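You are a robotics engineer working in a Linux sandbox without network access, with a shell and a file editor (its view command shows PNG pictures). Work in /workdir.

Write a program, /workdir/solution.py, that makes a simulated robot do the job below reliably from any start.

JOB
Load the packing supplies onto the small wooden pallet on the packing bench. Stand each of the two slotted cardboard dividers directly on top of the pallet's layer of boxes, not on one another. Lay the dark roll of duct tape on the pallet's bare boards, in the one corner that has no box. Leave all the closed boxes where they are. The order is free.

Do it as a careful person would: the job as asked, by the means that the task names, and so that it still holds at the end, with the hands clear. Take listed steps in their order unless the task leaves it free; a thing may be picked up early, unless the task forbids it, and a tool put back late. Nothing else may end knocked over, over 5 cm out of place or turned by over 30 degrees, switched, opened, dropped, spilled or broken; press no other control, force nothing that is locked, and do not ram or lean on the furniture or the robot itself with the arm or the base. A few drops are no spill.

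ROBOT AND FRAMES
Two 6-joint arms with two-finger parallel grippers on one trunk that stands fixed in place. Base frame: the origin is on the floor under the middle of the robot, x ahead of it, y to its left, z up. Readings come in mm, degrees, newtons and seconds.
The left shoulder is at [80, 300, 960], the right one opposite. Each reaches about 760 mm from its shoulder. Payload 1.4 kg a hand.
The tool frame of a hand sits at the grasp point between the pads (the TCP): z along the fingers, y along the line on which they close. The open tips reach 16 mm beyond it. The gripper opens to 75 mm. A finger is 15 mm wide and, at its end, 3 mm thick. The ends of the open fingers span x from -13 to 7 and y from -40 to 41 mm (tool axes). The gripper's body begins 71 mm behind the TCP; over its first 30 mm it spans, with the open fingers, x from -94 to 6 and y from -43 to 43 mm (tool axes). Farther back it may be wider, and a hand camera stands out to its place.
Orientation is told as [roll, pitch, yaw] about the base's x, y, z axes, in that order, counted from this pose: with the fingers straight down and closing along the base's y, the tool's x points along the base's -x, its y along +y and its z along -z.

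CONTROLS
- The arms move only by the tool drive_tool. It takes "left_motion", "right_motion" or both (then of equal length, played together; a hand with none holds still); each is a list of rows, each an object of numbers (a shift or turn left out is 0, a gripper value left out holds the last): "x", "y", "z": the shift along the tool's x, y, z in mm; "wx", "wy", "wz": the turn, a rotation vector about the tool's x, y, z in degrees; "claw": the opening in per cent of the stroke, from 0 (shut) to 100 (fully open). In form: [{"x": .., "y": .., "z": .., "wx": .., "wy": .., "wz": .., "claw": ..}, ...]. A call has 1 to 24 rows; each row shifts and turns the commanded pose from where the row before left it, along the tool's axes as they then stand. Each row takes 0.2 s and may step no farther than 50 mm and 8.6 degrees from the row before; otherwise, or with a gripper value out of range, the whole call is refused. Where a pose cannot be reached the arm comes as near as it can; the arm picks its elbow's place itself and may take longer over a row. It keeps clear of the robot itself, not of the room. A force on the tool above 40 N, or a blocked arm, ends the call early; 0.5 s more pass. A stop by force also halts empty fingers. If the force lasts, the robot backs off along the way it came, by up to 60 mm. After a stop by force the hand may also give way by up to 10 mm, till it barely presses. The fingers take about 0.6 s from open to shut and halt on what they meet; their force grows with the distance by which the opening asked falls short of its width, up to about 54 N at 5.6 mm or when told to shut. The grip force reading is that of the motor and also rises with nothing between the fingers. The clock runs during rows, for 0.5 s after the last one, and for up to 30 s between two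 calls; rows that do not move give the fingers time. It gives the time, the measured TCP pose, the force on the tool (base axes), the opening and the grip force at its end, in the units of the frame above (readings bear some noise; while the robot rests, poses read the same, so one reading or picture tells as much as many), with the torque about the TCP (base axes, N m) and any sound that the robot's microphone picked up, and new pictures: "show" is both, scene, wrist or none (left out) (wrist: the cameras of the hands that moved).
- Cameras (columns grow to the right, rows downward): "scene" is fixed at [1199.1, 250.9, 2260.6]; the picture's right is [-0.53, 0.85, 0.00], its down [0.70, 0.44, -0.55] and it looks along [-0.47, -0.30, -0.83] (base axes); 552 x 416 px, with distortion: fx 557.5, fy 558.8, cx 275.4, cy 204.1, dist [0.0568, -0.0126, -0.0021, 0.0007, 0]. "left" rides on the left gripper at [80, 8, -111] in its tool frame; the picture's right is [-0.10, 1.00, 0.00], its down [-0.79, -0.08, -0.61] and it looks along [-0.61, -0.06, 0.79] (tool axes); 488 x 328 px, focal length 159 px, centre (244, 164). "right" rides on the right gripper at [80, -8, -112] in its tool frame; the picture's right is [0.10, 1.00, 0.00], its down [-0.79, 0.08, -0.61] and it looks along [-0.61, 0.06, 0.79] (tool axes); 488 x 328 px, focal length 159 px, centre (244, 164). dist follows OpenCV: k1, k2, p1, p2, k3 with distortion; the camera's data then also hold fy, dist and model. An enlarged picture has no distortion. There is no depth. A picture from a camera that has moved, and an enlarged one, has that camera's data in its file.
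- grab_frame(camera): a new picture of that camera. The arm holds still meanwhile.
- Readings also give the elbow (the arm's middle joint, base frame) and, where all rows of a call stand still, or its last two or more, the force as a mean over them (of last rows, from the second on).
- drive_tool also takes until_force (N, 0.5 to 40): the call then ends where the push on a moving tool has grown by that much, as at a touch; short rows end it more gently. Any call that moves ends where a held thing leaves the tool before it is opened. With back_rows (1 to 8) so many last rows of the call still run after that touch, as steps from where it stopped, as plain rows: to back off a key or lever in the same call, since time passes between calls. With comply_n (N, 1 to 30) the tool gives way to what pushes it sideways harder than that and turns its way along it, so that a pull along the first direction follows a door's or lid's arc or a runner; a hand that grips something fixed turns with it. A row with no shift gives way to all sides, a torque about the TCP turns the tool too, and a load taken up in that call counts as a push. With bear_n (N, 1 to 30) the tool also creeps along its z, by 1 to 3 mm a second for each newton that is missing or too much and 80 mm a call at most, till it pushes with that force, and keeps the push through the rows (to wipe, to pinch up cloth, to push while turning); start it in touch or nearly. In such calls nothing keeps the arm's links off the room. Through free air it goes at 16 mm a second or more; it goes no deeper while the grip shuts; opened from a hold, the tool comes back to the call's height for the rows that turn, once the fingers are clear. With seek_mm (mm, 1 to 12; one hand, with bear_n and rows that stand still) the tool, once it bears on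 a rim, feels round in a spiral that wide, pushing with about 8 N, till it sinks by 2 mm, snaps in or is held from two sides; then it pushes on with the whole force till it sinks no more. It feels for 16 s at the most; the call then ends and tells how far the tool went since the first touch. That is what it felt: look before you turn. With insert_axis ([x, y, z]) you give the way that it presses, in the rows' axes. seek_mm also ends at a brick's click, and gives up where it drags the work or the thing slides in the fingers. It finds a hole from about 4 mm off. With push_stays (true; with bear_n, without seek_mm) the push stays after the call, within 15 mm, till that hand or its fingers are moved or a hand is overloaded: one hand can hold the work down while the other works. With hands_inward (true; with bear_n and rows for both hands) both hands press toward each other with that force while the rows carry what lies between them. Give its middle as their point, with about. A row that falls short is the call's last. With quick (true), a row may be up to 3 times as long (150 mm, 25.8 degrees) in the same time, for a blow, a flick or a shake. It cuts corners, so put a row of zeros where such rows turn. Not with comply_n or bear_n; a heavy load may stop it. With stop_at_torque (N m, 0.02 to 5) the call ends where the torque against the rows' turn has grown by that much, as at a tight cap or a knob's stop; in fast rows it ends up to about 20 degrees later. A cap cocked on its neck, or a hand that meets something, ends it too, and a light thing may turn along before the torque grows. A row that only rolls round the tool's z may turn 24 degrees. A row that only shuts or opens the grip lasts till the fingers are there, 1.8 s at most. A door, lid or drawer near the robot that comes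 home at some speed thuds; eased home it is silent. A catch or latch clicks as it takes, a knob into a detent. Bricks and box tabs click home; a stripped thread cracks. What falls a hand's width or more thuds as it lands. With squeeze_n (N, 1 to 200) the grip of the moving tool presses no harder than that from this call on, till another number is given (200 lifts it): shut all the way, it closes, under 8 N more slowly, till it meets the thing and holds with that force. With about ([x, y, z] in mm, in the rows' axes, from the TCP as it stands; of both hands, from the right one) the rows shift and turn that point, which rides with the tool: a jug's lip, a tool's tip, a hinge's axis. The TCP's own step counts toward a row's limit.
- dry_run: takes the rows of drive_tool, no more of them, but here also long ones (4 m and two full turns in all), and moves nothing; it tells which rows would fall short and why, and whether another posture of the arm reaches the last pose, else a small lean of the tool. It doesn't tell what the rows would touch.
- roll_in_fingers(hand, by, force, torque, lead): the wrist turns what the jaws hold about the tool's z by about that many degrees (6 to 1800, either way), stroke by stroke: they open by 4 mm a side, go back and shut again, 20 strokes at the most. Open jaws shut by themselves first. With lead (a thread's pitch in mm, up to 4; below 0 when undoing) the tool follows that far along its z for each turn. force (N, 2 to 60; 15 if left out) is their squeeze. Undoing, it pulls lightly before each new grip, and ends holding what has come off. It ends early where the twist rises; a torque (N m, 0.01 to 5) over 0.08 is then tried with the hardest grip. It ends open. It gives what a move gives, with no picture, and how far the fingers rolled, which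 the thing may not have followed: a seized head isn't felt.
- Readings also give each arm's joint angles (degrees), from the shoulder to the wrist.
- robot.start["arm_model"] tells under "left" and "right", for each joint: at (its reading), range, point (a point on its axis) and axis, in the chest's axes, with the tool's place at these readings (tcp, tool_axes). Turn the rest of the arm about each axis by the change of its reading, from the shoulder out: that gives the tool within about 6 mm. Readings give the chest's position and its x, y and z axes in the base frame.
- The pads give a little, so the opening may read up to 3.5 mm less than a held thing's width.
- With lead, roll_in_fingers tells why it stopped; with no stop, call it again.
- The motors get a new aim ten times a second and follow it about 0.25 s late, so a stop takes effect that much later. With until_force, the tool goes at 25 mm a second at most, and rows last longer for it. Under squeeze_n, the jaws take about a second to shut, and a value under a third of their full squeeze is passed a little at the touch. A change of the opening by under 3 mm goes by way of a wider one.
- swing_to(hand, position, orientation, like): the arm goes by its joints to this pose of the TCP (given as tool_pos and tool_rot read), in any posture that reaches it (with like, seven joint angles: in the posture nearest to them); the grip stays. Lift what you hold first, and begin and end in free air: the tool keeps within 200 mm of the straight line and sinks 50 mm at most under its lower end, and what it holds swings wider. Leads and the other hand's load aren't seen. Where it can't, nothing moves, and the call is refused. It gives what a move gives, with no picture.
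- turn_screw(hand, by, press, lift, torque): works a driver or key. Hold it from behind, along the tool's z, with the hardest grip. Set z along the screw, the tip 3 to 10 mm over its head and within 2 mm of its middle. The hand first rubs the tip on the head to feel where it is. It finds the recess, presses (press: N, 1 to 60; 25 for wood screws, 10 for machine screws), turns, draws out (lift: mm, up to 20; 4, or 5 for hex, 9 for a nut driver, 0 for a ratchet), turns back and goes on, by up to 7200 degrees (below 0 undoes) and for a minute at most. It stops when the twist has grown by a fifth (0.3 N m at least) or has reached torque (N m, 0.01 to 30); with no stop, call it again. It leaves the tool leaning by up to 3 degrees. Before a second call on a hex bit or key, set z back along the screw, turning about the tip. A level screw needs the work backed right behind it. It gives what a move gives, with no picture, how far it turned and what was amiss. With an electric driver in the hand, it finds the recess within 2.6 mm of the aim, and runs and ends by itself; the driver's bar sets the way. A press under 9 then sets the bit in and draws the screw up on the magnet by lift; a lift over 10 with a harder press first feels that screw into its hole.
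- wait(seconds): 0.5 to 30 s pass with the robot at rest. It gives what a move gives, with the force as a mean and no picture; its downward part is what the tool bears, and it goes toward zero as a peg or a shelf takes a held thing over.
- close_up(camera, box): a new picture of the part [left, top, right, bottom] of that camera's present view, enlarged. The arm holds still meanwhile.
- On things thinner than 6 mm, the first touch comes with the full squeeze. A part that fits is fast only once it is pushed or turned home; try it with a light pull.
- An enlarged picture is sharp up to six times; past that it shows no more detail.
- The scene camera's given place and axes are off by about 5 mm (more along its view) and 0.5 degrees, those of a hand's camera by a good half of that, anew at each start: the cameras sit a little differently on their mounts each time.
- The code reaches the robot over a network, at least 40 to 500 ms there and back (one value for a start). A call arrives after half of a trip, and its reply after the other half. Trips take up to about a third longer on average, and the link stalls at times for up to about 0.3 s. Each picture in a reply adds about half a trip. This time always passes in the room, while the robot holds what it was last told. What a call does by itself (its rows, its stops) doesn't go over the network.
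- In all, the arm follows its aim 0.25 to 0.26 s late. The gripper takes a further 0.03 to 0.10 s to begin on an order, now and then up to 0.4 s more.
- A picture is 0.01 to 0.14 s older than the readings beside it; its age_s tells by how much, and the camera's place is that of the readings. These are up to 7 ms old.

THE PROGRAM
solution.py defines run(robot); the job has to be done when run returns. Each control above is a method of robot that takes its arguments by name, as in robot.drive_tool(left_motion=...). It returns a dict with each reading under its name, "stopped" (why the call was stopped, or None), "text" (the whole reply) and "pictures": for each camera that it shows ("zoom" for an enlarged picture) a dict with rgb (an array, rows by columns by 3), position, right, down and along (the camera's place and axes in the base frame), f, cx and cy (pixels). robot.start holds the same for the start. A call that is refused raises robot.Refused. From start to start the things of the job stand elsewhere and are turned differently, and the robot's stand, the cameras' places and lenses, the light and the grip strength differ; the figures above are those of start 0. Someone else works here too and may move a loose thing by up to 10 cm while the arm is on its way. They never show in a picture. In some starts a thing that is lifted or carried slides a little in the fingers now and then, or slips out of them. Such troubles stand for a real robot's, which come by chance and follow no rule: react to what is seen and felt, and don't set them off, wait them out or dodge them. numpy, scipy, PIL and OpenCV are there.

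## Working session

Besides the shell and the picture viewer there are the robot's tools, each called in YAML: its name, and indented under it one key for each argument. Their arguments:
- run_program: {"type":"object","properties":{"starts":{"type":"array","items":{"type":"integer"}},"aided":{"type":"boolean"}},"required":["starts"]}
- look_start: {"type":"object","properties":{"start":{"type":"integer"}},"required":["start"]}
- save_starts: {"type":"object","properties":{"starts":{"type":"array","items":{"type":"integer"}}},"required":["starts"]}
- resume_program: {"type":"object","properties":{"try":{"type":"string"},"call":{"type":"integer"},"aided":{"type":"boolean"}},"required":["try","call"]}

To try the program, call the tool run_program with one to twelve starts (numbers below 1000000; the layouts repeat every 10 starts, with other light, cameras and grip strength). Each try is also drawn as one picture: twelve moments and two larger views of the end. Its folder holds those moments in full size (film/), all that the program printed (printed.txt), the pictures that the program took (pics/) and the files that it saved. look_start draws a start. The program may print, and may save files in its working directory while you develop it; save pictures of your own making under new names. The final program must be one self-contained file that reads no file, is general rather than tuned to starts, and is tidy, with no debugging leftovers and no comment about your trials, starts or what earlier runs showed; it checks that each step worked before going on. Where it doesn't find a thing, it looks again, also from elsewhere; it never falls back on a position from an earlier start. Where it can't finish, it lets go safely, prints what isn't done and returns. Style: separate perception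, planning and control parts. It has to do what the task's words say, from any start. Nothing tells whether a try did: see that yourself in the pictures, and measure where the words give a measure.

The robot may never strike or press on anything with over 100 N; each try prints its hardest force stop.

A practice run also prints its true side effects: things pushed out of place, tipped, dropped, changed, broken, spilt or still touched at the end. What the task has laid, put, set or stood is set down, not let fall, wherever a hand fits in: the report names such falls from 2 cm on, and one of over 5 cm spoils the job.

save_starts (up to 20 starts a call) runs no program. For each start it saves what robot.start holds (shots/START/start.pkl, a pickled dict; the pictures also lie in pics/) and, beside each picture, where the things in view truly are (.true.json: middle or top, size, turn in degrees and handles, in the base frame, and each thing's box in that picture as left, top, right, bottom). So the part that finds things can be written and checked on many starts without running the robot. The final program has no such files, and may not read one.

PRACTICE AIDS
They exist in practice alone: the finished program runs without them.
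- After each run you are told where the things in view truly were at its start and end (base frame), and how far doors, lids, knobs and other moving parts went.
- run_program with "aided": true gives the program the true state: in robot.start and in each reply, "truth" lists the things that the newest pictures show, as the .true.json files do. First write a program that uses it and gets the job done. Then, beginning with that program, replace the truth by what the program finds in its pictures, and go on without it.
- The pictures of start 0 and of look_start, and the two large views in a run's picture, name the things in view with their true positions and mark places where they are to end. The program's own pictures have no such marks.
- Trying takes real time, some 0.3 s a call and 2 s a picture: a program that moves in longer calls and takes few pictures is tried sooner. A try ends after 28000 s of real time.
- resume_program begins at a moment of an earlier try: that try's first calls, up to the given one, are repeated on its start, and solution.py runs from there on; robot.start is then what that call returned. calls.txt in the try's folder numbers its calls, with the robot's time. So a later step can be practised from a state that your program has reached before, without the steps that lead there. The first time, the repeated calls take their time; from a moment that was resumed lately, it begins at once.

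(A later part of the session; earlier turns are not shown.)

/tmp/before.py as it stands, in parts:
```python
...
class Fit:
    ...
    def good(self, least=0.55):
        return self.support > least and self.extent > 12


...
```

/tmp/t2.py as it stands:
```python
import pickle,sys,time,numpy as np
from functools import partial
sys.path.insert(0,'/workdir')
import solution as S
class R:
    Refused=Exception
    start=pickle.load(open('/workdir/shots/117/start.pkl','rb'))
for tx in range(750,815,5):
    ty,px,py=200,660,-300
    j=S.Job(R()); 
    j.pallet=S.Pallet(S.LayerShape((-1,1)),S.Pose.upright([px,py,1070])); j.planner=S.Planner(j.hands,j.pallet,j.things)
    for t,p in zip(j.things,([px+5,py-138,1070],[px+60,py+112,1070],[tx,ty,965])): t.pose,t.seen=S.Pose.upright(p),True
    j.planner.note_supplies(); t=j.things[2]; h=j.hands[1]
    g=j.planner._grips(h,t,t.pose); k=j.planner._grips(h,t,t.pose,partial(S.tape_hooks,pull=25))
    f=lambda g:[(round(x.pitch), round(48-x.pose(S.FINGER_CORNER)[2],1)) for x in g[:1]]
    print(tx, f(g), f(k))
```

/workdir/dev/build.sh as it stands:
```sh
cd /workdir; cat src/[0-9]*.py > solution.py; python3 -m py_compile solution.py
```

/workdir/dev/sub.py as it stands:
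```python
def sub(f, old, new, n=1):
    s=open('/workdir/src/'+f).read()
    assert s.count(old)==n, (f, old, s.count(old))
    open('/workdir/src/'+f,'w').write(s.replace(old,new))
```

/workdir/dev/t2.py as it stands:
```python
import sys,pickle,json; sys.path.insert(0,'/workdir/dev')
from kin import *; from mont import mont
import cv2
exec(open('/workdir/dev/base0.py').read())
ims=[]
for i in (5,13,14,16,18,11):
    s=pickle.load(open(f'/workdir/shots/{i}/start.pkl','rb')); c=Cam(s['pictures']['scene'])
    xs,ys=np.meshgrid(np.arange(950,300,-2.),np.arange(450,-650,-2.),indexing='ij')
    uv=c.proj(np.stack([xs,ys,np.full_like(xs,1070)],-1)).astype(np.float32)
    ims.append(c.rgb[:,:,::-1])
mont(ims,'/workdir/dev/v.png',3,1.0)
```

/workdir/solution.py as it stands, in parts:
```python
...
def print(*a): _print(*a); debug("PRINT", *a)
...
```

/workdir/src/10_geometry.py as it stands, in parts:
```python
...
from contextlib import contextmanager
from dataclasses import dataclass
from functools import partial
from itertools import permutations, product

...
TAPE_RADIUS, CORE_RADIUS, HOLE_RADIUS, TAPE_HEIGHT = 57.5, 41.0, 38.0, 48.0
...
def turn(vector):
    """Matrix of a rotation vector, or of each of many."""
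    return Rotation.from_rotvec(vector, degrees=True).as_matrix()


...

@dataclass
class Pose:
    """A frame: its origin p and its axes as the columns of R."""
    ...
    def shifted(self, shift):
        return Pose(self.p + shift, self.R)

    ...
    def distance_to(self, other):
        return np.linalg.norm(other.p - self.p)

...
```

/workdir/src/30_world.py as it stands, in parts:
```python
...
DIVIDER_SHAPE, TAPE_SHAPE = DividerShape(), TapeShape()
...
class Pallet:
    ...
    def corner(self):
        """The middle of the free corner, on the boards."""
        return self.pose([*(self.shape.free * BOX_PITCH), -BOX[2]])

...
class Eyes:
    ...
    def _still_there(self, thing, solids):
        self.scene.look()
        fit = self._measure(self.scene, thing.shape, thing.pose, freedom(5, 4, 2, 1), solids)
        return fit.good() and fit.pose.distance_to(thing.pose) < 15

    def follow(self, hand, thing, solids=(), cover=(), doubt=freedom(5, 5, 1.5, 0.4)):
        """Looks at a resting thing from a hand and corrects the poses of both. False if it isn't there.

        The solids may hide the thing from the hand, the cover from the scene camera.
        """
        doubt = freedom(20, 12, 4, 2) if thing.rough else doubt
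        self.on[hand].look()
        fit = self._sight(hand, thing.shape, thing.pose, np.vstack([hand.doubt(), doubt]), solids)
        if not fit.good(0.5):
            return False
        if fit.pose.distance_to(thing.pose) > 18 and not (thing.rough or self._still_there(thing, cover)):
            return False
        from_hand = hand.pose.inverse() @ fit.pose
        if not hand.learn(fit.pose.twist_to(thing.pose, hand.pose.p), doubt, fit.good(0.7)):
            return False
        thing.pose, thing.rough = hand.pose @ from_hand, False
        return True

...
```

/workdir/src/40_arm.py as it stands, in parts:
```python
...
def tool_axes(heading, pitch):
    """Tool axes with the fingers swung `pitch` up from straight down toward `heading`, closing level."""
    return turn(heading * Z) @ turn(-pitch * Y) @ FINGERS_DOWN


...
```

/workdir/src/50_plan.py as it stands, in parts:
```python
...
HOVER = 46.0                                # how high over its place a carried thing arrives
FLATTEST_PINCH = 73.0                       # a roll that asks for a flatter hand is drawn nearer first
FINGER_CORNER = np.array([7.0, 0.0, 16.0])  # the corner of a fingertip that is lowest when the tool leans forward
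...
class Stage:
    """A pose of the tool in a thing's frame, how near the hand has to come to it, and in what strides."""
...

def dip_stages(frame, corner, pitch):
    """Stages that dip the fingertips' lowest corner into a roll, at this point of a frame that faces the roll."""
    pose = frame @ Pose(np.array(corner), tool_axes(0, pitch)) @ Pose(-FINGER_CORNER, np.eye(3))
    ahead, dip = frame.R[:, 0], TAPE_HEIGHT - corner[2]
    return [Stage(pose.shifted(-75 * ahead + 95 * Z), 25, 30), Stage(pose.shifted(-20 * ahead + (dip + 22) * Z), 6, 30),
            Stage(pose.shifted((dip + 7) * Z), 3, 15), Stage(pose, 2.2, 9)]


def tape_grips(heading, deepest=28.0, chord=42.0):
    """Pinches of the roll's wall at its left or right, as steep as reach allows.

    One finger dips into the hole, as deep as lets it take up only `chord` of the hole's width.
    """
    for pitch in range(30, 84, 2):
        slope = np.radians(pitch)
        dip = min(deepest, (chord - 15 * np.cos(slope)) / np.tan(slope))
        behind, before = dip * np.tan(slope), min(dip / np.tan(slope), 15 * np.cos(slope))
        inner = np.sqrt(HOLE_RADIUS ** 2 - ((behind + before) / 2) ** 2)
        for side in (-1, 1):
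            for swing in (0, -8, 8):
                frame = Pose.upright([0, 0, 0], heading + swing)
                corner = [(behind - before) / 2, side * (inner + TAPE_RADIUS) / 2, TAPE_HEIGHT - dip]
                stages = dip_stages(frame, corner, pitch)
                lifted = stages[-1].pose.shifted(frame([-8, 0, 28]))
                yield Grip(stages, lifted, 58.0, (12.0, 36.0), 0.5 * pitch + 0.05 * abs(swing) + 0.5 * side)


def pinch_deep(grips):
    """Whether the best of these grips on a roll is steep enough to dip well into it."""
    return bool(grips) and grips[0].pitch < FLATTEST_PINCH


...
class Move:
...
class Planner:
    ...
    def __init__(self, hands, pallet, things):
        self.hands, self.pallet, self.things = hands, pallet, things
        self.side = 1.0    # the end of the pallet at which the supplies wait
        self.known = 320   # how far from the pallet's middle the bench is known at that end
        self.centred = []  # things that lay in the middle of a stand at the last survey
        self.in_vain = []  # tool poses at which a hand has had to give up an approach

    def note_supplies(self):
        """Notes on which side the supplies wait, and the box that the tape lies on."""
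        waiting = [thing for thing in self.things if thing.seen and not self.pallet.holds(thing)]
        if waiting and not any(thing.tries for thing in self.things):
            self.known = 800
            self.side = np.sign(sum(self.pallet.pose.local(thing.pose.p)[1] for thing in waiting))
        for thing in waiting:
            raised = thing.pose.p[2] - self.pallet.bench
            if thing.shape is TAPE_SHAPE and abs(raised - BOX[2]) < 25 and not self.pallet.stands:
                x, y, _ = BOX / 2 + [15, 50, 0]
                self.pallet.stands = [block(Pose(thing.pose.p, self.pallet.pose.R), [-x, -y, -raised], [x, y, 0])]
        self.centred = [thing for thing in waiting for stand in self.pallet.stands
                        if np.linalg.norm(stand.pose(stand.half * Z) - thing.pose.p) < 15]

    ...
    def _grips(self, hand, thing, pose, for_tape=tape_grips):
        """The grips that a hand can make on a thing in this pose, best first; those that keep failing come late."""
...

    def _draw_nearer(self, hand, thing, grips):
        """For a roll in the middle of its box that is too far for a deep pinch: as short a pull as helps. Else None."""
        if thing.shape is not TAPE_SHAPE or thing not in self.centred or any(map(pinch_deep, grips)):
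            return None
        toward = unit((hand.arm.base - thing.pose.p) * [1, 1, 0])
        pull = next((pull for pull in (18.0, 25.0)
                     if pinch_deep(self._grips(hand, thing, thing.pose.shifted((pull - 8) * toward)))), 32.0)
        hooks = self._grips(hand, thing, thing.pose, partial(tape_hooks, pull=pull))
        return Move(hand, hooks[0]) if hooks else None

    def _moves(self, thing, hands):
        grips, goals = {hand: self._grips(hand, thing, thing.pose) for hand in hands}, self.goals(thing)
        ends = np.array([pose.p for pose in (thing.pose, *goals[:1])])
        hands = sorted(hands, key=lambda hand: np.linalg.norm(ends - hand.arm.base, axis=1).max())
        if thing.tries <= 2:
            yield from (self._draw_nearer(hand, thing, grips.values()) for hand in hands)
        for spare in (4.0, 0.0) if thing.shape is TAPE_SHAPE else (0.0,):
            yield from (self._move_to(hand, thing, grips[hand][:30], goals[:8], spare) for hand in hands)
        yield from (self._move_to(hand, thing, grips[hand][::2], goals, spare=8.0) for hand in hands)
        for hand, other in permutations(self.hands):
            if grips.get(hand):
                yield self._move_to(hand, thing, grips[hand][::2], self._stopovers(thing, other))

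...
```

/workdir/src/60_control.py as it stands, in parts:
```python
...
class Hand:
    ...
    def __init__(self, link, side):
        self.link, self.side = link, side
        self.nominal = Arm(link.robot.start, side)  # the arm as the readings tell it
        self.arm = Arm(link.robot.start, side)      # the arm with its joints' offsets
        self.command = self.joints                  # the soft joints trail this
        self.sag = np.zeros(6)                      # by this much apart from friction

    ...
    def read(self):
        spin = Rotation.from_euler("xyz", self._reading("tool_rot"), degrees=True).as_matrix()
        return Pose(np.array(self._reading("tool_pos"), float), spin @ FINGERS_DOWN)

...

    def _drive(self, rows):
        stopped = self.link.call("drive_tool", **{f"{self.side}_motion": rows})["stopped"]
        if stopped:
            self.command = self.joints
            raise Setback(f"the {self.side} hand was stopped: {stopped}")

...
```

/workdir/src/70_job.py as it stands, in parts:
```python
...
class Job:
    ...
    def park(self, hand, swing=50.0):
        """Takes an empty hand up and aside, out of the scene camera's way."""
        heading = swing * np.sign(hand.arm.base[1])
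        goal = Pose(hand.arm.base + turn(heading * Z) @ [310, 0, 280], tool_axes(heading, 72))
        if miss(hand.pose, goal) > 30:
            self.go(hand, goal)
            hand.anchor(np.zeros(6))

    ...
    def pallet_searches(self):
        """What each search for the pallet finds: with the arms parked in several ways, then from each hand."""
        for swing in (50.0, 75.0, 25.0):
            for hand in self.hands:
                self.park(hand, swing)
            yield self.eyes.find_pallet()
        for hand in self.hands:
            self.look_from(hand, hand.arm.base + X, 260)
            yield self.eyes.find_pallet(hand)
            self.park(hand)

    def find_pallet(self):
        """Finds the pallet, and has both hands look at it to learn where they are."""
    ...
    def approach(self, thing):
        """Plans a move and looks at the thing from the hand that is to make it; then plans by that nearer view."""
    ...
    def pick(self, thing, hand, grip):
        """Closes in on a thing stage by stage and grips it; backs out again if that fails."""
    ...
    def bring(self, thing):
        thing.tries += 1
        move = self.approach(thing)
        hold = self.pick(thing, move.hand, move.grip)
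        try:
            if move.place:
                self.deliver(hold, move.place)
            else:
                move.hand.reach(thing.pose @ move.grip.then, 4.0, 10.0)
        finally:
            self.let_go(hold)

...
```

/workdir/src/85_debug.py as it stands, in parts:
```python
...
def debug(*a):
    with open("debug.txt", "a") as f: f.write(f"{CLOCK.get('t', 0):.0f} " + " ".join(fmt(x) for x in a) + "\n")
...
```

```bash
cd /workdir && cp -r src old/src_040 && cat dev/sub.py && python3 - <<'E'
import sys; sys.path.insert(0,'dev')
from sub import sub
import re
s=open('src/50_plan.py').read()
a=s.index('def dip_stages'); b=s.index('def tape_grips')
s=s[:a]+'''def dip_stages(frame, corner, pitch):
    """Stages that dip the fingertips' lowest corner into a roll, at this point of a frame that faces the roll.

    At the first the hand is steep enough for its camera to have the whole roll in view.
    """
    pose = frame @ Pose(np.array(corner), tool_axes(0, pitch)) @ Pose(-FINGER_CORNER, np.eye(3))
    ahead, dip = frame.R[:, 0], TAPE_HEIGHT - corner[2]
    return [Stage(Pose(pose.p - 75 * ahead + 95 * Z, frame.R @ tool_axes(0, min(pitch, 66))), 25, 30),
            Stage(pose.shifted(-20 * ahead + (dip + 22) * Z), 6, 30),
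            Stage(pose.shifted((dip + 7) * Z), 3, 15), Stage(pose, 2.2, 9)]


'''+s[b:]
a=s.index('def pinch_deep'); b=s.index('@dataclass\nclass Hold')
s=s[:a]+'''def tape_drags(heading, pull=26.0):
    """Ways to draw a far roll nearer: a pinch that is too shallow to carry it can still slide it."""
    return (replace(grip, then=grip.pose.shifted(turn(heading * Z) @ X * -pull)) for grip in tape_grips(heading))


'''+s[b:]
a=s.index('    def _draw_nearer'); b=s.index('    def _moves')
s=s[:a]+'''    def _draw_nearer(self, hand, thing, grips):
        """A move that slides a roll on its box, if it still lies as found and is too far for a deep pinch; or None."""
        if thing not in self.unmoved or any(each and each[0].pitch < FLATTEST_PINCH for each in grips):
            return None
        drags = self._grips(hand, thing, thing.pose, tape_drags)
        return Move(hand, drags[0]) if drags else None

'''+s[b:]
s=s.replace("FLATTEST_PINCH = 73.0 ","FLATTEST_PINCH = 71.0 ").replace("range(30, 84, 2)","range(30, 88, 2)")
s=s.replace("self.centred = []  # things that lay in the middle of a stand at the last survey","self.unmoved = []  # the roll, if the last survey showed it where it was first found on its box")
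s=s.replace('''        self.centred = [thing for thing in waiting for stand in self.pallet.stands
                        if np.linalg.norm(stand.pose(stand.half * Z) - thing.pose.p) < 15]''','''        self.unmoved = [thing for thing in waiting for stand in self.pallet.stands if thing.shape is TAPE_SHAPE
                        and np.linalg.norm(stand.pose(stand.half * Z) - thing.pose.p) < 12]''')
open('src/50_plan.py','w').write(s)
sub('src/10_geometry.py','from dataclasses import dataclass\nfrom functools import partial\n','from dataclasses import dataclass, replace\n')
sub('src/30_world.py','''        if not fit.good(0.5):
            return False
        if fit.pose.distance_to(thing.pose) > 18 and not (thing.rough or self._still_there(thing, cover)):
            return False
''','''        far_off = fit.pose.distance_to(thing.pose) > 18
        if not fit.good(0.5) or (far_off and fit.extent < 25):
            return False
        if far_off and not (thing.rough or self._still_there(thing, cover)):
            return False
''')
sub('src/60_control.py','''        self.command = self.joints                  # the soft''','''        self.kept = self.arm.zero                   # offsets to fall back on
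        self.command = self.joints                  # the soft''')
sub('src/60_control.py','''    def _drive(self, rows):''','''    def keep_offsets(self):
        self.kept = self.arm.zero

    def forget(self):
        """Drops what the cameras have taught since the offsets were kept."""
        self.arm.zero = self.kept

    def _drive(self, rows):''')
sub('src/70_job.py','''                    break
            self.park(hand)
            debug("pallet"''','''                    break
            hand.keep_offsets()
            self.park(hand)
            debug("pallet"''')
sub('src/70_job.py','''        move = self.approach(thing)
        hold = self.pick(thing, move.hand, move.grip)
        try:
''','''        try:
            move = self.approach(thing)
            hold = self.pick(thing, move.hand, move.grip)
        except Setback:
            for hand in self.hands:  # a wrong sighting may have misled them
                hand.forget()
            raise
        try:
''')
E
grep -n "partial\|pinch_deep\|centred\|hook" src/*; sh dev/build.sh && sed -i 's/; k=j.planner._grips(h,t,t.pose,partial(S.tape_hooks,pull=25))/; k=j.planner._grips(h,t,t.pose,S.tape_drags); t.tries=1; m=j.planner.plan(t,j.hands); print(m and (m.hand.side, m.place is None), end=" ")/; s/range(750,815,5)/range(740,815,5)/' /tmp/t2.py && python3 /tmp/t2.py
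```

```text
def sub(f, old, new, n=1):
    s=open('/workdir/src/'+f).read()
    assert s.count(old)==n, (f, old, s.count(old))
    open('/workdir/src/'+f,'w').write(s.replace(old,new))
src/10_geometry.py:9:from functools import partialTraceback (most recent call last):
  File "<stdin>", line 41, in <module>
  File "/workdir/dev/sub.py", line 2, in sub
    s=open('/workdir/src/'+f).read()
      ~~~~^^^^^^^^^^^^^^^^^^^
FileNotFoundError: [Errno 2] No such file or directory: '/workdir/src/src/10_geometry.py'
Traceback (most recent call last):
  File "/tmp/t2.py", line 14, in <module>
    g=j.planner._grips(h,t,t.pose); k=j.planner._grips(h,t,t.pose,S.tape_drags); t.tries=1; m=j.planner.plan(t,j.hands); print(m and (m.hand.side, m.place is None), end=" ")
                                      ~~~~~~~~~~~~~~~~^^^^^^^^^^^^^^^^^^^^^^^^^
  File "/workdir/solution.py", line 1193, in _grips
    for grip in for_tape(heading) if thing.shape is TAPE_SHAPE else divider_grips():
                ^^^^^^^^^^^^^^^^^^^^^^^^^^^^^^^^^^^^^^^^^^^^^^^^^^^^^^^^^^^^^^^^^^^
  File "/workdir/solution.py", line 1100, in <genexpr>
    return (replace(grip, then=grip.pose.shifted(turn(heading * Z) @ X * -pull)) for grip in tape_grips(heading))
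            ^^^^^^^
NameError: name 'replace' is not defined
```

```bash
cd /workdir && python3 - <<'E'
import sys; sys.path.insert(0,'dev')
from sub import sub
sub('10_geometry.py','from dataclasses import dataclass\nfrom functools import partial\n','from dataclasses import dataclass, replace\n')
sub('30_world.py','''        if not fit.good(0.5):
            return False
        if fit.pose.distance_to(thing.pose) > 18 and not (thing.rough or self._still_there(thing, cover)):
            return False
''','''        far_off = fit.pose.distance_to(thing.pose) > 18
        if not fit.good(0.5) or (far_off and fit.extent < 25):
            return False
        if far_off and not (thing.rough or self._still_there(thing, cover)):
            return False
''')
sub('60_control.py','''        self.command = self.joints                  # the soft''','''        self.kept = self.arm.zero                   # offsets to fall back on
        self.command = self.joints                  # the soft''')
sub('60_control.py','''    def _drive(self, rows):''','''    def keep_offsets(self):
        self.kept = self.arm.zero

    def forget(self):
        """Drops what the cameras have taught since the offsets were kept."""
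        self.arm.zero = self.kept

    def _drive(self, rows):''')
sub('70_job.py','''                    break
            self.park(hand)
            debug("pallet"''','''                    break
            hand.keep_offsets()
            self.park(hand)
            debug("pallet"''')
sub('70_job.py','''        move = self.approach(thing)
        hold = self.pick(thing, move.hand, move.grip)
        try:
''','''        try:
            move = self.approach(thing)
            hold = self.pick(thing, move.hand, move.grip)
        except Setback:
            for hand in self.hands:  # a wrong sighting may have misled them
                hand.forget()
            raise
        try:
''')
E
grep -n "partial\|pinch_deep\|centred\|hook" src/*; sh dev/build.sh && python3 /tmp/t2.py
```

```text
('left', False) 740 [(68, np.float64(14.7))] [(68, np.float64(14.7))]
('left', False) 745 [(70, np.float64(13.4))] [(70, np.float64(13.4))]
('left', False) 750 [(70, np.float64(13.4))] [(70, np.float64(13.4))]
('left', True) 755 [(72, np.float64(12.1))] [(72, np.float64(12.1))]
('left', True) 760 [(74, np.float64(10.9))] [(74, np.float64(10.9))]
('left', True) 765 [(74, np.float64(10.9))] [(74, np.float64(10.9))]
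('left', True) 770 [(76, np.float64(9.6))] [(76, np.float64(9.6))]
None 775 [] []
None 780 [] []
None 785 [] []
None 790 [] []
None 795 [] []
None 800 [] []
None 805 [] []
None 810 [] []
```

```bash
cd /workdir && python3 - <<'E'
import sys; sys.path.insert(0,'dev')
from sub import sub
sub('50_plan.py','''    ahead, dip = frame.R[:, 0], TAPE_HEIGHT - corner[2]
    return [Stage(Pose(pose.p - 75 * ahead + 95 * Z, frame.R @ tool_axes(0, min(pitch, 66))), 25, 30),
''','''    ahead, dip, steeper = frame.R[:, 0], TAPE_HEIGHT - corner[2], max(pitch - 68, 0)
    outlook = pose.p - (75 + 2 * steeper) * ahead + (95 - steeper) * Z
    return [Stage(Pose(outlook, frame.R @ tool_axes(0, pitch - steeper)), 25, 30),
''')
E
sh dev/build.sh && python3 /tmp/t2.py && python3 - <<'E'
import sys; sys.path.insert(0,'/workdir')
import solution as S, numpy as np
for g in S.tape_grips(0):
    if g.pose.p[1]<0 and abs(g.pose.yaw%90)<1 or False:
        pass
seen=set()
for g in S.tape_grips(0):
    p=round(g.pitch)
    if p in seen or p%4: continue
    seen.add(p)
    t=g.stages[0].pose; cam=t(np.array([80,8,-111.])); along=t.R@[-0.61,-0.06,0.79]; down=t.R@[-0.79,-0.08,-0.61]
    rows=[164+159*((q-cam)@down)/((q-cam)@along) for q in np.array([[-57,0,0],[-57,0,48],[57,0,48]],float)]
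    print(p,'cam',cam.round(),'rows near foot, near top, far top',np.round(rows),'lead',round((cam[2]-48)/np.linalg.norm(cam),2))
E
```

```text
('left', False) 740 [(68, np.float64(14.7))] [(68, np.float64(14.7))]
('left', False) 745 [(70, np.float64(13.4))] [(70, np.float64(13.4))]
('left', False) 750 [(70, np.float64(13.4))] [(70, np.float64(13.4))]
('left', True) 755 [(72, np.float64(12.1))] [(72, np.float64(12.1))]
('left', True) 760 [(74, np.float64(10.9))] [(74, np.float64(10.9))]
('left', True) 765 [(76, np.float64(9.6))] [(76, np.float64(9.6))]
('left', True) 770 [(76, np.float64(9.6))] [(76, np.float64(9.6))]
('left', True) 775 [(78, np.float64(8.3))] [(78, np.float64(8.3))]
('left', True) 780 [(80, np.float64(6.9))] [(80, np.float64(6.9))]
('left', True) 785 [(82, np.float64(5.6))] [(82, np.float64(5.6))]
('left', True) 790 [(84, np.float64(4.2))] [(84, np.float64(4.2))]
('left', True) 795 [(86, np.float64(2.9))] [(86, np.float64(2.9))]
('left', True) 800 [(86, np.float64(2.9))] [(86, np.float64(2.9))]
('left', True) 805 [(86, np.float64(2.9))] [(86, np.float64(2.9))]
None 810 [] []
32 cam [-202.  -38.  184.] rows near foot, near top, far top [ 63.  93. 142.] lead 0.49
36 cam [-205.  -38.  175.] rows near foot, near top, far top [ 55.  88. 135.] lead 0.47
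40 cam [-207.  -38.  165.] rows near foot, near top, far top [ 46.  83. 129.] lead 0.44
44 cam [-208.  -37.  156.] rows near foot, near top, far top [ 37.  78. 123.] lead 0.41
48 cam [-208.  -37.  146.] rows near foot, near top, far top [ 27.  73. 116.] lead 0.38
52 cam [-208.  -37.  138.] rows near foot, near top, far top [ 15.  66. 109.] lead 0.36
56 cam [-208.  -37.  131.] rows near foot, near top, far top [  2.  59. 101.] lead 0.33
60 cam [-208.  -37.  123.] rows near foot, near top, far top [-12.  51.  92.] lead 0.31
64 cam [-207.  -37.  116.] rows near foot, near top, far top [-29.  43.  84.] lead 0.28
68 cam [-205.  -37.  108.] rows near foot, near top, far top [-47.  35.  74.] lead 0.26
72 cam [-212.  -37.  106.] rows near foot, near top, far top [-33.  42.  77.] lead 0.24
76 cam [-220.  -37.  104.] rows near foot, near top, far top [-20.  50.  80.] lead 0.23
80 cam [-227.  -37.  101.] rows near foot, near top, far top [-9. 56. 83.] lead 0.21
84 cam [-235.  -37.   99.] rows near foot, near top, far top [ 1. 62. 86.] lead 0.2
```

```bash
cd /workdir && python3 - <<'E'
import sys; sys.path.insert(0,'dev')
from sub import sub
sub('50_plan.py','At the first the hand is steep enough for its camera to have the whole roll in view.',"At the first the hand is steep enough for its camera to have the roll's top well in view.")
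E
sh dev/build.sh
```

```text
(no output)
```

run_program:
  starts: [245,205,225,165,255,275,285,182]

```text
start 245: the program ran to its end; ended at 367 s after 276 calls; force stops 0; side effects: none; picture: runs/041_start245/film.png
truly, at the start (base frame, mm): small cardboard divider middle [570.0, 180.0, 1085.0], turned -90.0 degrees; pallet stack top [660.0, -300.0, 1070.0], turned -90.0 degrees; small cardboard divider middle [570.0, 179.0, 935.0], turned -90.0 degrees; duct tape middle [776.0, 200.0, 994.0], turned -90.0 degrees; free pallet corner top [525.0, -100.0, 960.0], turned -90.0 degrees; cardboard box middle [526.0, -300.0, 1015.0], turned -90.0 degrees; cardboard box middle [526.0, -498.0, 1015.0], turned -90.0 degrees; small wooden pallet middle [660.0, -300.0, 910.0], turned -90.0 degrees; cardboard box middle [660.0, -300.0, 1015.0], turned -91.0 degrees; cardboard box middle [780.0, 180.0, 915.0], turned -90.0 degrees; cardboard box middle [660.0, -498.0, 1015.0], turned -90.0 degrees; cardboard box middle [660.0, -102.0, 1015.0], turned -90.0 degrees
truly, at the end (base frame, mm): small cardboard divider middle [667.0, -439.0, 1145.0], turned -91.0 degrees; small cardboard divider middle [727.0, -186.0, 1145.0], turned -73.0 degrees; duct tape middle [525.0, -95.0, 984.0], turned -128.0 degrees; free pallet corner top [525.0, -100.0, 960.0], turned -90.0 degrees; cardboard box middle [526.0, -498.0, 1015.0], turned -90.0 degrees; cardboard box middle [526.0, -300.0, 1015.0], turned -90.0 degrees
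truly, parts that move: right case flap turns from 0 (shut) to 165 (open) degrees: 125 at the start, 125 to 125 on the way, 125 at the end
Done: both dividers stand on the boxes and the tape lies in the free corner.

start 205: the program ran to its end; ended at 445 s after 370 calls; force stops 0; side effects: none; picture: runs/041_start205/film.png
truly, at the start (base frame, mm): small cardboard divider middle [570.0, 180.0, 1085.0], turned -90.0 degrees; pallet stack top [660.0, -300.0, 1070.0], turned -90.0 degrees; small cardboard divider middle [570.0, 179.0, 935.0], turned -90.0 degrees; duct tape middle [776.0, 200.0, 994.0], turned -90.0 degrees; free pallet corner top [525.0, -100.0, 960.0], turned -90.0 degrees; cardboard box middle [526.0, -300.0, 1015.0], turned -90.0 degrees; cardboard box middle [526.0, -498.0, 1015.0], turned -90.0 degrees; small wooden pallet middle [660.0, -300.0, 910.0], turned -90.0 degrees; cardboard box middle [660.0, -300.0, 1015.0], turned -91.0 degrees; cardboard box middle [780.0, 180.0, 915.0], turned -90.0 degrees; cardboard box middle [660.0, -498.0, 1015.0], turned -90.0 degrees; cardboard box middle [660.0, -102.0, 1015.0], turned -90.0 degrees
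truly, at the end (base frame, mm): small cardboard divider middle [664.0, -436.0, 1145.0], turned -90.0 degrees; small cardboard divider middle [725.0, -179.0, 1145.0], turned -72.0 degrees; duct tape middle [527.0, -98.0, 984.0], turned -166.0 degrees; free pallet corner top [525.0, -100.0, 960.0], turned -90.0 degrees; cardboard box middle [526.0, -498.0, 1015.0], turned -90.0 degrees
truly, parts that move: right case flap turns from 0 (shut) to 165 (open) degrees: 125 at the start, 125 to 125 on the way, 125 at the end
Setback: the left hand was stopped: stopped in row 8 (left hand): the held thing left the tool; the commanded pose is now the measured one.
Setback: the left hand was stopped: stopped in row 7 (left hand): the held thing left the tool; the commanded pose is now the measured one.
Done: both dividers stand on the boxes and the tape lies in the free corner.

start 225: the program ran to its end; ended at 605 s after 441 calls; force stops 0; side effects: none; picture: runs/041_start225/film.png
truly, at the start (base frame, mm): small cardboard divider middle [570.0, 180.0, 1085.0], turned -90.0 degrees; pallet stack top [660.0, -300.0, 1070.0], turned -90.0 degrees; small cardboard divider middle [570.0, 179.0, 935.0], turned -90.0 degrees; duct tape middle [776.0, 200.0, 994.0], turned -90.0 degrees; free pallet corner top [525.0, -100.0, 960.0], turned -90.0 degrees; cardboard box middle [526.0, -300.0, 1015.0], turned -90.0 degrees; cardboard box middle [526.0, -498.0, 1015.0], turned -90.0 degrees; small wooden pallet middle [660.0, -300.0, 910.0], turned -90.0 degrees; cardboard box middle [660.0, -300.0, 1015.0], turned -91.0 degrees; cardboard box middle [780.0, 180.0, 915.0], turned -90.0 degrees; cardboard box middle [660.0, -498.0, 1015.0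], turned -90.0 degrees; cardboard box middle [660.0, -102.0, 1015.0], turned -90.0 degrees
truly, at the end (base frame, mm): small cardboard divider middle [663.0, -437.0, 1145.0], turned -90.0 degrees; small cardboard divider middle [721.0, -193.0, 1145.0], turned -78.0 degrees; duct tape middle [528.0, -99.0, 984.0], turned -132.0 degrees; cardboard box middle [526.0, -498.0, 1015.0], turned -90.0 degrees; cardboard box middle [526.0, -300.0, 1015.0], turned -90.0 degrees
truly, parts that move: right case flap turns from 0 (shut) to 165 (open) degrees: 125 at the start, 125 to 125 on the way, 125 at the end
Setback: the divider doesn't show where it was.
Setback: the left hand fell short of its way.
The tape sits loosely in the fingers and is put back for a new grip.
Done: both dividers stand on the boxes and the tape lies in the free corner.

start 165: the program ran to its end; ended at 420 s after 280 calls; force stops 0; side effects: none; picture: runs/041_start165/film.png
truly, at the start (base frame, mm): small cardboard divider middle [570.0, 180.0, 1085.0], turned -90.0 degrees; pallet stack top [660.0, -300.0, 1070.0], turned -90.0 degrees; small cardboard divider middle [570.0, 179.0, 935.0], turned -90.0 degrees; duct tape middle [776.0, 200.0, 994.0], turned -90.0 degrees; free pallet corner top [525.0, -100.0, 960.0], turned -90.0 degrees; cardboard box middle [526.0, -300.0, 1015.0], turned -90.0 degrees; cardboard box middle [526.0, -498.0, 1015.0], turned -90.0 degrees; small wooden pallet middle [660.0, -300.0, 910.0], turned -90.0 degrees; cardboard box middle [660.0, -300.0, 1015.0], turned -91.0 degrees; cardboard box middle [780.0, 180.0, 915.0], turned -90.0 degrees; cardboard box middle [660.0, -498.0, 1015.0], turned -90.0 degrees;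 cardboard box middle [660.0, -102.0, 1015.0], turned -90.0 degrees
truly, at the end (base frame, mm): small cardboard divider middle [660.0, -438.0, 1145.0], turned -91.0 degrees; small cardboard divider middle [721.0, -187.0, 1145.0], turned -75.0 degrees; duct tape middle [528.0, -98.0, 984.0], turned -118.0 degrees; free pallet corner top [525.0, -100.0, 960.0], turned -90.0 degrees; cardboard box middle [526.0, -498.0, 1015.0], turned -90.0 degrees; cardboard box middle [526.0, -300.0, 1015.0], turned -90.0 degrees
truly, parts that move: right case flap turns from 0 (shut) to 165 (open) degrees: 125 at the start, 125 to 125 on the way, 125 at the end
Done: both dividers stand on the boxes and the tape lies in the free corner.

start 255: the program ran to its end; ended at 381 s after 277 calls; force stops 0; side effects: none; picture: runs/041_start255/film.png
truly, at the start (base frame, mm): small cardboard divider middle [570.0, 180.0, 1085.0], turned -90.0 degrees; pallet stack top [660.0, -300.0, 1070.0], turned -90.0 degrees; small cardboard divider middle [570.0, 179.0, 935.0], turned -90.0 degrees; duct tape middle [776.0, 200.0, 994.0], turned -90.0 degrees; free pallet corner top [525.0, -100.0, 960.0], turned -90.0 degrees; cardboard box middle [526.0, -300.0, 1015.0], turned -90.0 degrees; cardboard box middle [526.0, -498.0, 1015.0], turned -90.0 degrees; small wooden pallet middle [660.0, -300.0, 910.0], turned -90.0 degrees; cardboard box middle [660.0, -300.0, 1015.0], turned -91.0 degrees; cardboard box middle [780.0, 180.0, 915.0], turned -90.0 degrees; cardboard box middle [660.0, -498.0, 1015.0], turned -90.0 degrees; cardboard box middle [660.0, -102.0, 1015.0], turned -90.0 degrees
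truly, at the end (base frame, mm): small cardboard divider middle [659.0, -433.0, 1145.0], turned -90.0 degrees; pallet stack top [660.0, -300.0, 1070.0], turned -90.0 degrees; small cardboard divider middle [720.0, -176.0, 1145.0], turned -75.0 degrees; duct tape middle [524.0, -97.0, 984.0], turned -117.0 degrees; free pallet corner top [525.0, -100.0, 960.0], turned -90.0 degrees; cardboard box middle [526.0, -498.0, 1015.0], turned -90.0 degrees
truly, parts that move: right case flap turns from 0 (shut) to 165 (open) degrees: 125 at the start, 125 to 125 on the way, 125 at the end
Done: both dividers stand on the boxes and the tape lies in the free corner.

start 275: the program ran to its end; ended at 411 s after 285 calls; force stops 0; side effects: none; picture: runs/041_start275/film.png
truly, at the start (base frame, mm): small cardboard divider middle [570.0, 180.0, 1085.0], turned -90.0 degrees; pallet stack top [660.0, -300.0, 1070.0], turned -90.0 degrees; small cardboard divider middle [570.0, 179.0, 935.0], turned -90.0 degrees; duct tape middle [776.0, 200.0, 994.0], turned -90.0 degrees; free pallet corner top [525.0, -100.0, 960.0], turned -90.0 degrees; cardboard box middle [526.0, -300.0, 1015.0], turned -90.0 degrees; cardboard box middle [526.0, -498.0, 1015.0], turned -90.0 degrees; small wooden pallet middle [660.0, -300.0, 910.0], turned -90.0 degrees; cardboard box middle [660.0, -300.0, 1015.0], turned -91.0 degrees; cardboard box middle [780.0, 180.0, 915.0], turned -90.0 degrees; cardboard box middle [660.0, -498.0, 1015.0], turned -90.0 degrees; cardboard box middle [660.0, -102.0, 1015.0], turned -90.0 degrees
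truly, at the end (base frame, mm): small cardboard divider middle [659.0, -434.0, 1145.0], turned -90.0 degrees; pallet stack top [660.0, -300.0, 1070.0], turned -90.0 degrees; small cardboard divider middle [718.0, -189.0, 1145.0], turned -76.0 degrees; duct tape middle [525.0, -99.0, 984.0], turned -151.0 degrees; free pallet corner top [525.0, -100.0, 960.0], turned -90.0 degrees; cardboard box middle [526.0, -498.0, 1015.0], turned -90.0 degrees; cardboard box middle [526.0, -300.0, 1015.0], turned -90.0 degrees
truly, parts that move: right case flap turns from 0 (shut) to 165 (open) degrees: 125 at the start, 125 to 125 on the way, 125 at the end
Done: both dividers stand on the boxes and the tape lies in the free corner.

start 285: the program ran to its end; ended at 343 s after 276 calls; force stops 0; side effects: none; picture: runs/041_start285/film.png
truly, at the start (base frame, mm): small cardboard divider middle [570.0, 180.0, 1085.0], turned -90.0 degrees; pallet stack top [660.0, -300.0, 1070.0], turned -90.0 degrees; small cardboard divider middle [570.0, 179.0, 935.0], turned -90.0 degrees; duct tape middle [776.0, 200.0, 994.0], turned -90.0 degrees; free pallet corner top [525.0, -100.0, 960.0], turned -90.0 degrees; cardboard box middle [526.0, -300.0, 1015.0], turned -90.0 degrees; cardboard box middle [526.0, -498.0, 1015.0], turned -90.0 degrees; small wooden pallet middle [660.0, -300.0, 910.0], turned -90.0 degrees; cardboard box middle [660.0, -300.0, 1015.0], turned -91.0 degrees; cardboard box middle [780.0, 180.0, 915.0], turned -90.0 degrees; cardboard box middle [660.0, -102.0, 1015.0], turned -90.0 degrees; cardboard box middle [660.0, -498.0, 1015.0], turned -90.0 degrees
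truly, at the end (base frame, mm): small cardboard divider middle [663.0, -438.0, 1145.0], turned -89.0 degrees; small cardboard divider middle [723.0, -189.0, 1145.0], turned -75.0 degrees; duct tape middle [526.0, -97.0, 984.0], turned -140.0 degrees; free pallet corner top [525.0, -100.0, 960.0], turned -90.0 degrees; cardboard box middle [526.0, -498.0, 1015.0], turned -90.0 degrees; cardboard box middle [526.0, -300.0, 1015.0], turned -90.0 degrees
truly, parts that move: right case flap turns from 0 (shut) to 165 (open) degrees: 125 at the start, 125 to 125 on the way, 125 at the end
Done: both dividers stand on the boxes and the tape lies in the free corner.

start 182: the program ran to its end; ended at 414 s after 249 calls; force stops 0; side effects: none; picture: runs/041_start182/film.png
truly, at the start (base frame, mm): small cardboard divider middle [520.0, 230.0, 1085.0], turned -90.0 degrees; pallet stack top [610.0, -250.0, 1070.0], turned -90.0 degrees; small cardboard divider middle [520.0, 229.0, 935.0], turned -90.0 degrees; duct tape middle [743.0, 231.0, 994.0], turned 18.0 degrees; free pallet corner top [475.0, -50.0, 960.0], turned -90.0 degrees; cardboard box middle [476.0, -448.0, 1015.0], turned -90.0 degrees; cardboard box middle [476.0, -250.0, 1015.0], turned -90.0 degrees; cardboard box middle [610.0, -448.0, 1015.0], turned -90.0 degrees; cardboard box middle [610.0, -250.0, 1015.0], turned -91.0 degrees; small wooden pallet middle [610.0, -250.0, 910.0], turned -90.0 degrees; cardboard box middle [730.0, 230.0, 915.0], turned -90.0 degrees
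truly, at the end (base frame, mm): small cardboard divider middle [613.0, -391.0, 1145.0], turned -92.0 degrees; pallet stack top [610.0, -250.0, 1070.0], turned -90.0 degrees; small cardboard divider middle [677.0, -139.0, 1145.0], turned -75.0 degrees; duct tape middle [467.0, -48.0, 984.0], turned -19.0 degrees; cardboard box middle [476.0, -448.0, 1015.0], turned -90.0 degrees; cardboard box middle [476.0, -250.0, 1015.0], turned -90.0 degrees; cardboard box middle [610.0, -448.0, 1015.0], turned -90.0 degrees
truly, parts that move: right case flap turns from 0 (shut) to 165 (open) degrees: 125 at the start, 125 to 125 on the way, 125 at the end
Done: both dividers stand on the boxes and the tape lies in the free corner.
```

```bash
cd /workdir; for r in runs/041_*; do echo "== $r"; grep -h "plan tape\|PRINT\|survey\|grip \|held" $r/debug.txt | awk '/plan tape/{f=1} f' | sed -e 's/survey divider.*tape True/survey/' | cut -c1-150 | head -30; done
```

```text
== runs/041_start165
252 plan tape [783.8 197.2 969.1] left [ -7.8 -44.3  52.4] pitch 84.00 None None
265 plan tape [762.7 201.2 959.6] left [ -9.3 -43.9  48.3] pitch 74.00 None None
288 grip miss [-0.3 -3.6 -1.1] [ 0.3  0.4 -0.1] thing [761.4 201.8 959.6]
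292 grip 19.90 53.60
312 survey [761.1 198.1 968.3] 1;
312 plan tape [761.1 198.1 968.3] left [ -9.4 -44.   49.1] pitch 76.00 [529.8 -95.9 960.6] -25.34
326 plan tape [743.9 200.9 958.8] left [-10.8 -43.4  46.6] pitch 70.00 [529.8 -95.9 960.6] -25.34
353 grip miss [ 1.3 -0.5 -0.9] [ 0.1  1.  -0.8] thing [741.2 201.9 958. ]
356 grip 20.60 53.90
363 held 19.90 2.24 [-10.  -43.5  47.7] pitch 67.69 swing 0
374 held 16.80 1.90 [-13.2 -43.8  53.3] pitch 64.30 swing 0
381 held 16.80 1.01 [-13.2 -42.9  53. ] pitch 64.11 swing 0
387 held 16.80 0.60 [-13.4 -43.1  52.9] pitch 63.96 swing 0
415 survey [ 534.9 -100.4  959.5] -25;
415 PRINT Done: both dividers stand on the boxes and the tape lies in the free corner.
== runs/041_start182
265 plan tape [736.  237.5 963.6] left [ -7.2 -44.1  44.9] pitch 66.00 [468.8 -38.7 955.4] -29.97
278 plan tape [743.8 235.2 967.2] left [ -6.7 -44.2  46.6] pitch 70.00 [468.8 -38.7 955.4] -29.97
302 grip miss [-1.5 -2.7 -2.3] [ 0.5  1.6 -0.3] thing [745.5 235.1 969.5]
306 grip 23.40 53.60
314 held 22.10 5.82 [-10.5 -45.6  44.9] pitch 64.73 swing 0
324 held 22.10 0.37 [-10.  -44.5  44.7] pitch 64.64 swing 0
330 held 22.10 0.27 [-10.  -44.9  44.9] pitch 64.26 swing 0
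336 held 22.10 0.28 [-10.4 -44.7  44.8] pitch 64.17 swing 0
413 survey [483.1 -33.3 957.4] -35;
413 PRINT Done: both dividers stand on the boxes and the tape lies in the free corner.
== runs/041_start205
205 plan tape [777.3 197.2 965.1] left [ -8.1 -44.3  50.7] pitch 80.00 None None
215 plan tape [773.3 198.7 962.1] left [ -8.4 -44.2  49.9] pitch 78.00 None None
231 grip miss [-0.2 -5.5  0.1] [ 0.2  0.5 -0.4] thing [770.7 199.6 961.8]
234 grip 22.40 54.00
250 survey [762.2 199.7 965.1] 1;
250 plan tape [762.2 199.7 965.1] left [ -9.2 -44.   48.3] pitch 74.00 [524.1 -96.3 956. ] -30.14
261 plan tape [757.6 200.2 962. ] left [ -9.6 -43.8  47.5] pitch 72.00 [524.1 -96.3 956. ] -30.14
282 grip miss [ 2.6 -0.6 -0.1] [-0.9  0.1 -1.1] thing [755.2 200.9 961.7]
285 grip 20.40 53.90
292 held 18.70 10.75 [-17.2 -45.9  50.2] pitch 64.87 swing 0
296 PRINT Setback: the left hand was stopped: stopped in row 8 (left hand): the held thing left the tool; the commanded pose is now the measured one.
306 survey [751.2 172.7 965.2] 0;
306 plan tape [751.2 172.7 965.2] left [-10.7 -43.6  47.5] pitch 72.00 [524.1 -96.3 956. ] -25.14
323 plan tape [747.5 173.  962.8] left [-10.8 -43.5  47.5] pitch 72.00 [524.1 -96.3 956. ] -25.14
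339 grip miss [-0.6 -3.4 -0.5] [ 0.2  0.9 -0.2] thing [745.4 173.8 962.4]
342 grip 20.70 54.10
348 held 20.40 1.73 [-15.5 -44.3  47.7] pitch 69.61 swing 0
351 PRINT Setback: the left hand was stopped: stopped in row 7 (left hand): the held thing left the tool; the commanded pose is now the measured one.
362 survey [749.3 168.  965.3] 0;
362 plan tape [749.3 168.  965.3] left [-11.  -43.5  47.5] pitch 72.00 [524.1 -96.3 956. ] -25.14
379 plan tape [746.  168.3 963.2] left [-11.1 -43.5  47.5] pitch 72.00 [524.1 -96.3 956. ] -25.14
398 grip miss [-0.1  2.  -0.7] [-0.   0.6  0.1] thing [743.4 168.9 962.7]
401 grip 23.10 53.80
407 held 21.80 6.09 [-17.4 -44.8  47. ] pitch 66.70 swing 0
415 held 20.10 2.28 [-19.6 -45.   51.6] pitch 64.86 swing 0
418 held 20.10 1.07 [-20.  -45.4  51.3] pitch 64.70 swing 0
422 held 20.10 0.63 [-19.2 -44.7  51.3] pitch 64.20 swing 0
443 survey [532.1 -97.4 960.3] -30;
443 PRINT Done: both dividers stand on the boxes and the tape lies in the free corner.
== runs/041_start225
393 plan tape [777.4 198.9 964.1] left [ -8.2 -44.3  49.9] pitch 78.00 None None
405 plan tape [774.9 200.5 963.4] left [ -8.3 -44.2  49.9] pitch 78.00 None None
424 grip miss [-0.3 -2.5 -1.5] [-0.4  0.2  0.2] thing [771.9 201.3 962.5]
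427 grip 22.60 53.80
436 PRINT Setback: the left hand fell short of its way.
448 survey [752.8 204.9 964. ] 0;
448 plan tape [752.8 204.9 964. ] left [ -8.9 -44.   47.5] pitch 72.00 [524.1 -95.6 954.9] -30.02
459 plan tape [750.8 205.1 963. ] left [ -9.2 -43.8  46.6] pitch 70.00 [524.1 -95.6 954.9] -30.02
482 grip miss [ 2.5 -1.   1.6] [-0.6  0.5 -1. ] thing [747.4 206.1 962. ]
485 grip 20.00 54.00
492 held 19.90 0.51 [-12.9 -46.5  52.5] pitch 69.40 swing 0
492 PRINT The tape sits loosely in the fingers and is put back for a new grip.
519 survey [763.  208.1 964.1] 1;
519 plan tape [763.  208.1 964.1] left [ -8.8 -44.   48.3] pitch 74.00 [524.1 -95.6 954.9] -30.02
531 plan tape [761.7 207.8 963.3] left [ -8.9 -44.   48.3] pitch 74.00 [524.1 -95.6 954.9] -30.02
550 grip miss [ 0.1 -3.  -2.6] [ 0.4  1.  -0.3] thing [758.3 208.7 961.9]
553 grip 24.40 54.20
559 held 21.10 12.27 [-12.7 -46.3  49. ] pitch 61.01 swing 0
568 held 20.60 3.26 [-13.4 -46.5  50.3] pitch 58.27 swing 0
572 held 20.60 1.57 [-13.6 -46.5  50.7] pitch 58.69 swing 0
578 held 20.60 0.29 [-13.4 -46.   50.4] pitch 58.24 swing 0
602 survey [529.4 -99.5 955.5] -30;
602 PRINT Done: both dividers stand on the boxes and the tape lies in the free corner.
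== runs/041_start245
233 plan tape [777.  200.4 966.2] left [ -7.9 -44.3  50.7] pitch 80.00 None None
244 plan tape [770.1 202.3 962.8] left [ -8.5 -44.2  49.1] pitch 76.00 None None
265 grip miss [1.2 0.2 0.8] [ 0.1  0.3 -0.4] thing [766.1 203.2 961.6]
267 grip 17.30 54.30
284 survey [762.4 204.  965.6] 1;
284 plan tape [762.4 204.  965.6] left [ -9.1 -44.   48.3] pitch 74.00 [524.9 -93.  958.2] -30.10
295 plan tape [756.8 204.7 962.5] left [ -9.6 -43.8  47.5] pitch 72.00 [524.9 -93.  958.2] -25.10
314 grip miss [ 0.4 -2.8 -1. ] [-0.   1.  -0.7] thing [753.6 205.6 961.6]
316 grip 19.80 54.20
322 held 19.60 2.68 [-13.1 -42.   47.5] pitch 69.63 swing 0
330 held 19.60 0.28 [-13.4 -42.3  47.7] pitch 69.82 swing 0
335 held 19.60 2.85 [-13.8 -42.6  47.9] pitch 70.78 swing 0
339 held 19.60 1.24 [-13.4 -42.1  47.7] pitch 69.61 swing 0
364 survey [525.3 -95.  956.3] -30;
364 PRINT Done: both dividers stand on the boxes and the tape lies in the free corner.
== runs/041_start255
245 plan tape [782.2 196.3 964.4] left [ -8.1 -44.3  50.7] pitch 80.00 None None
256 plan tape [773.2 198.7 958.8] left [ -8.8 -44.1  49.1] pitch 76.00 None None
275 grip miss [ 0.7 -3.1 -1.9] [ 0.1  0.7 -0.1] thing [769.2 199.6 957.7]
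278 grip 22.90 54.10
295 survey [758.  198.1 964.4] 1;
295 plan tape [758.  198.1 964.4] left [ -9.6 -43.8  47.5] pitch 72.00 [522.9 -96.1 956. ] -25.36
307 plan tape [750.  199.3 960. ] left [-10.2 -43.6  46.6] pitch 70.00 [522.9 -96.1 956. ] -25.36
325 grip miss [ 0.3 -3.7 -1.3] [ 0.6  1.  -0.2] thing [747.  200.2 959.4]
328 grip 22.30 53.90
334 held 22.10 1.19 [ -8.3 -41.8  47.6] pitch 68.28 swing 0
343 held 22.10 0.32 [ -8.5 -41.9  48.3] pitch 68.30 swing 0
348 held 21.90 1.27 [ -8.1 -41.3  47.6] pitch 67.21 swing 0
353 held 21.90 0.74 [ -8.6 -41.7  47.6] pitch 67.39 swing 0
378 survey [ 528.  -100.   955.1] -25;
378 PRINT Done: both dividers stand on the boxes and the tape lies in the free corner.
== runs/041_start275
250 plan tape [780.3 193.6 963.6] left [ -8.3 -44.3  50.7] pitch 80.00 None None
263 plan tape [776.4 195.1 961.8] left [ -8.6 -44.2  49.9] pitch 78.00 None None
289 grip miss [ 0.4 -0.6 -0.9] [-0.3 -0.2 -0.4] thing [774.5 195.7 961.9]
292 grip 22.00 52.90
313 survey [769.1 198.5 964.1] 1;
313 plan tape [769.1 198.5 964.1] left [ -9.3 -44.   49.1] pitch 76.00 [520.1 -98.  956.2] -25.54
325 plan tape [765.5 199.1 961.2] left [ -9.7 -43.9  48.3] pitch 74.00 [520.1 -98.  956.2] -25.54
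351 grip miss [ 1.5  0.5 -1.1] [-0.4 -0.3  0. ] thing [760.9 200.2 959.7]
354 grip 20.80 53.20
362 held 18.60 11.63 [-17.4 -46.4  50.7] pitch 68.53 swing 0
371 held 17.70 3.32 [-18.3 -45.7  52. ] pitch 66.11 swing 0
376 held 17.70 1.03 [-18.3 -45.8  52.3] pitch 65.94 swing 0
382 held 17.70 0.13 [-18.4 -45.8  52.2] pitch 65.98 swing 0
407 survey [ 526.1 -104.3  952.2] -36;
407 PRINT Done: both dividers stand on the boxes and the tape lies in the free corner.
== runs/041_start285
215 plan tape [781.9 200.5 967.5] left [ -7.9 -44.3  50.7] pitch 80.00 None None
225 plan tape [773.8 201.7 965. ] left [ -8.3 -44.3  49.9] pitch 78.00 None None
245 grip miss [ 0.4 -4.5 -2. ] [-1.   0.3 -1. ] thing [770.7 202.4 964.7]
248 grip 20.60 53.70
264 survey [768.9 205.3 967.2] 1;
264 plan tape [768.9 205.3 967.2] left [ -9.2 -44.   49.1] pitch 76.00 [528.5 -94.1 958.5] -25.06
275 plan tape [761.9 206.3 963.3] left [ -9.7 -43.9  48.3] pitch 74.00 [528.5 -94.1 958.5] -25.06
292 grip miss [-2.1 -3.8 -1.6] [ 0.2  0.5 -0.5] thing [758.8 207.  962.8]
295 grip 21.60 53.30
301 held 21.60 1.93 [-14.5 -44.2  47.3] pitch 73.46 swing 0
308 held 21.60 0.71 [-14.3 -44.   47.8] pitch 73.11 swing 0
312 held 21.60 0.95 [-14.7 -43.9  47.5] pitch 72.37 swing 0
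317 held 21.20 0.69 [-15.  -43.5  47.7] pitch 72.08 swing 0
340 survey [531.1 -96.9 957. ] -30;
340 PRINT Done: both dividers stand on the boxes and the tape lies in the free corner.
```

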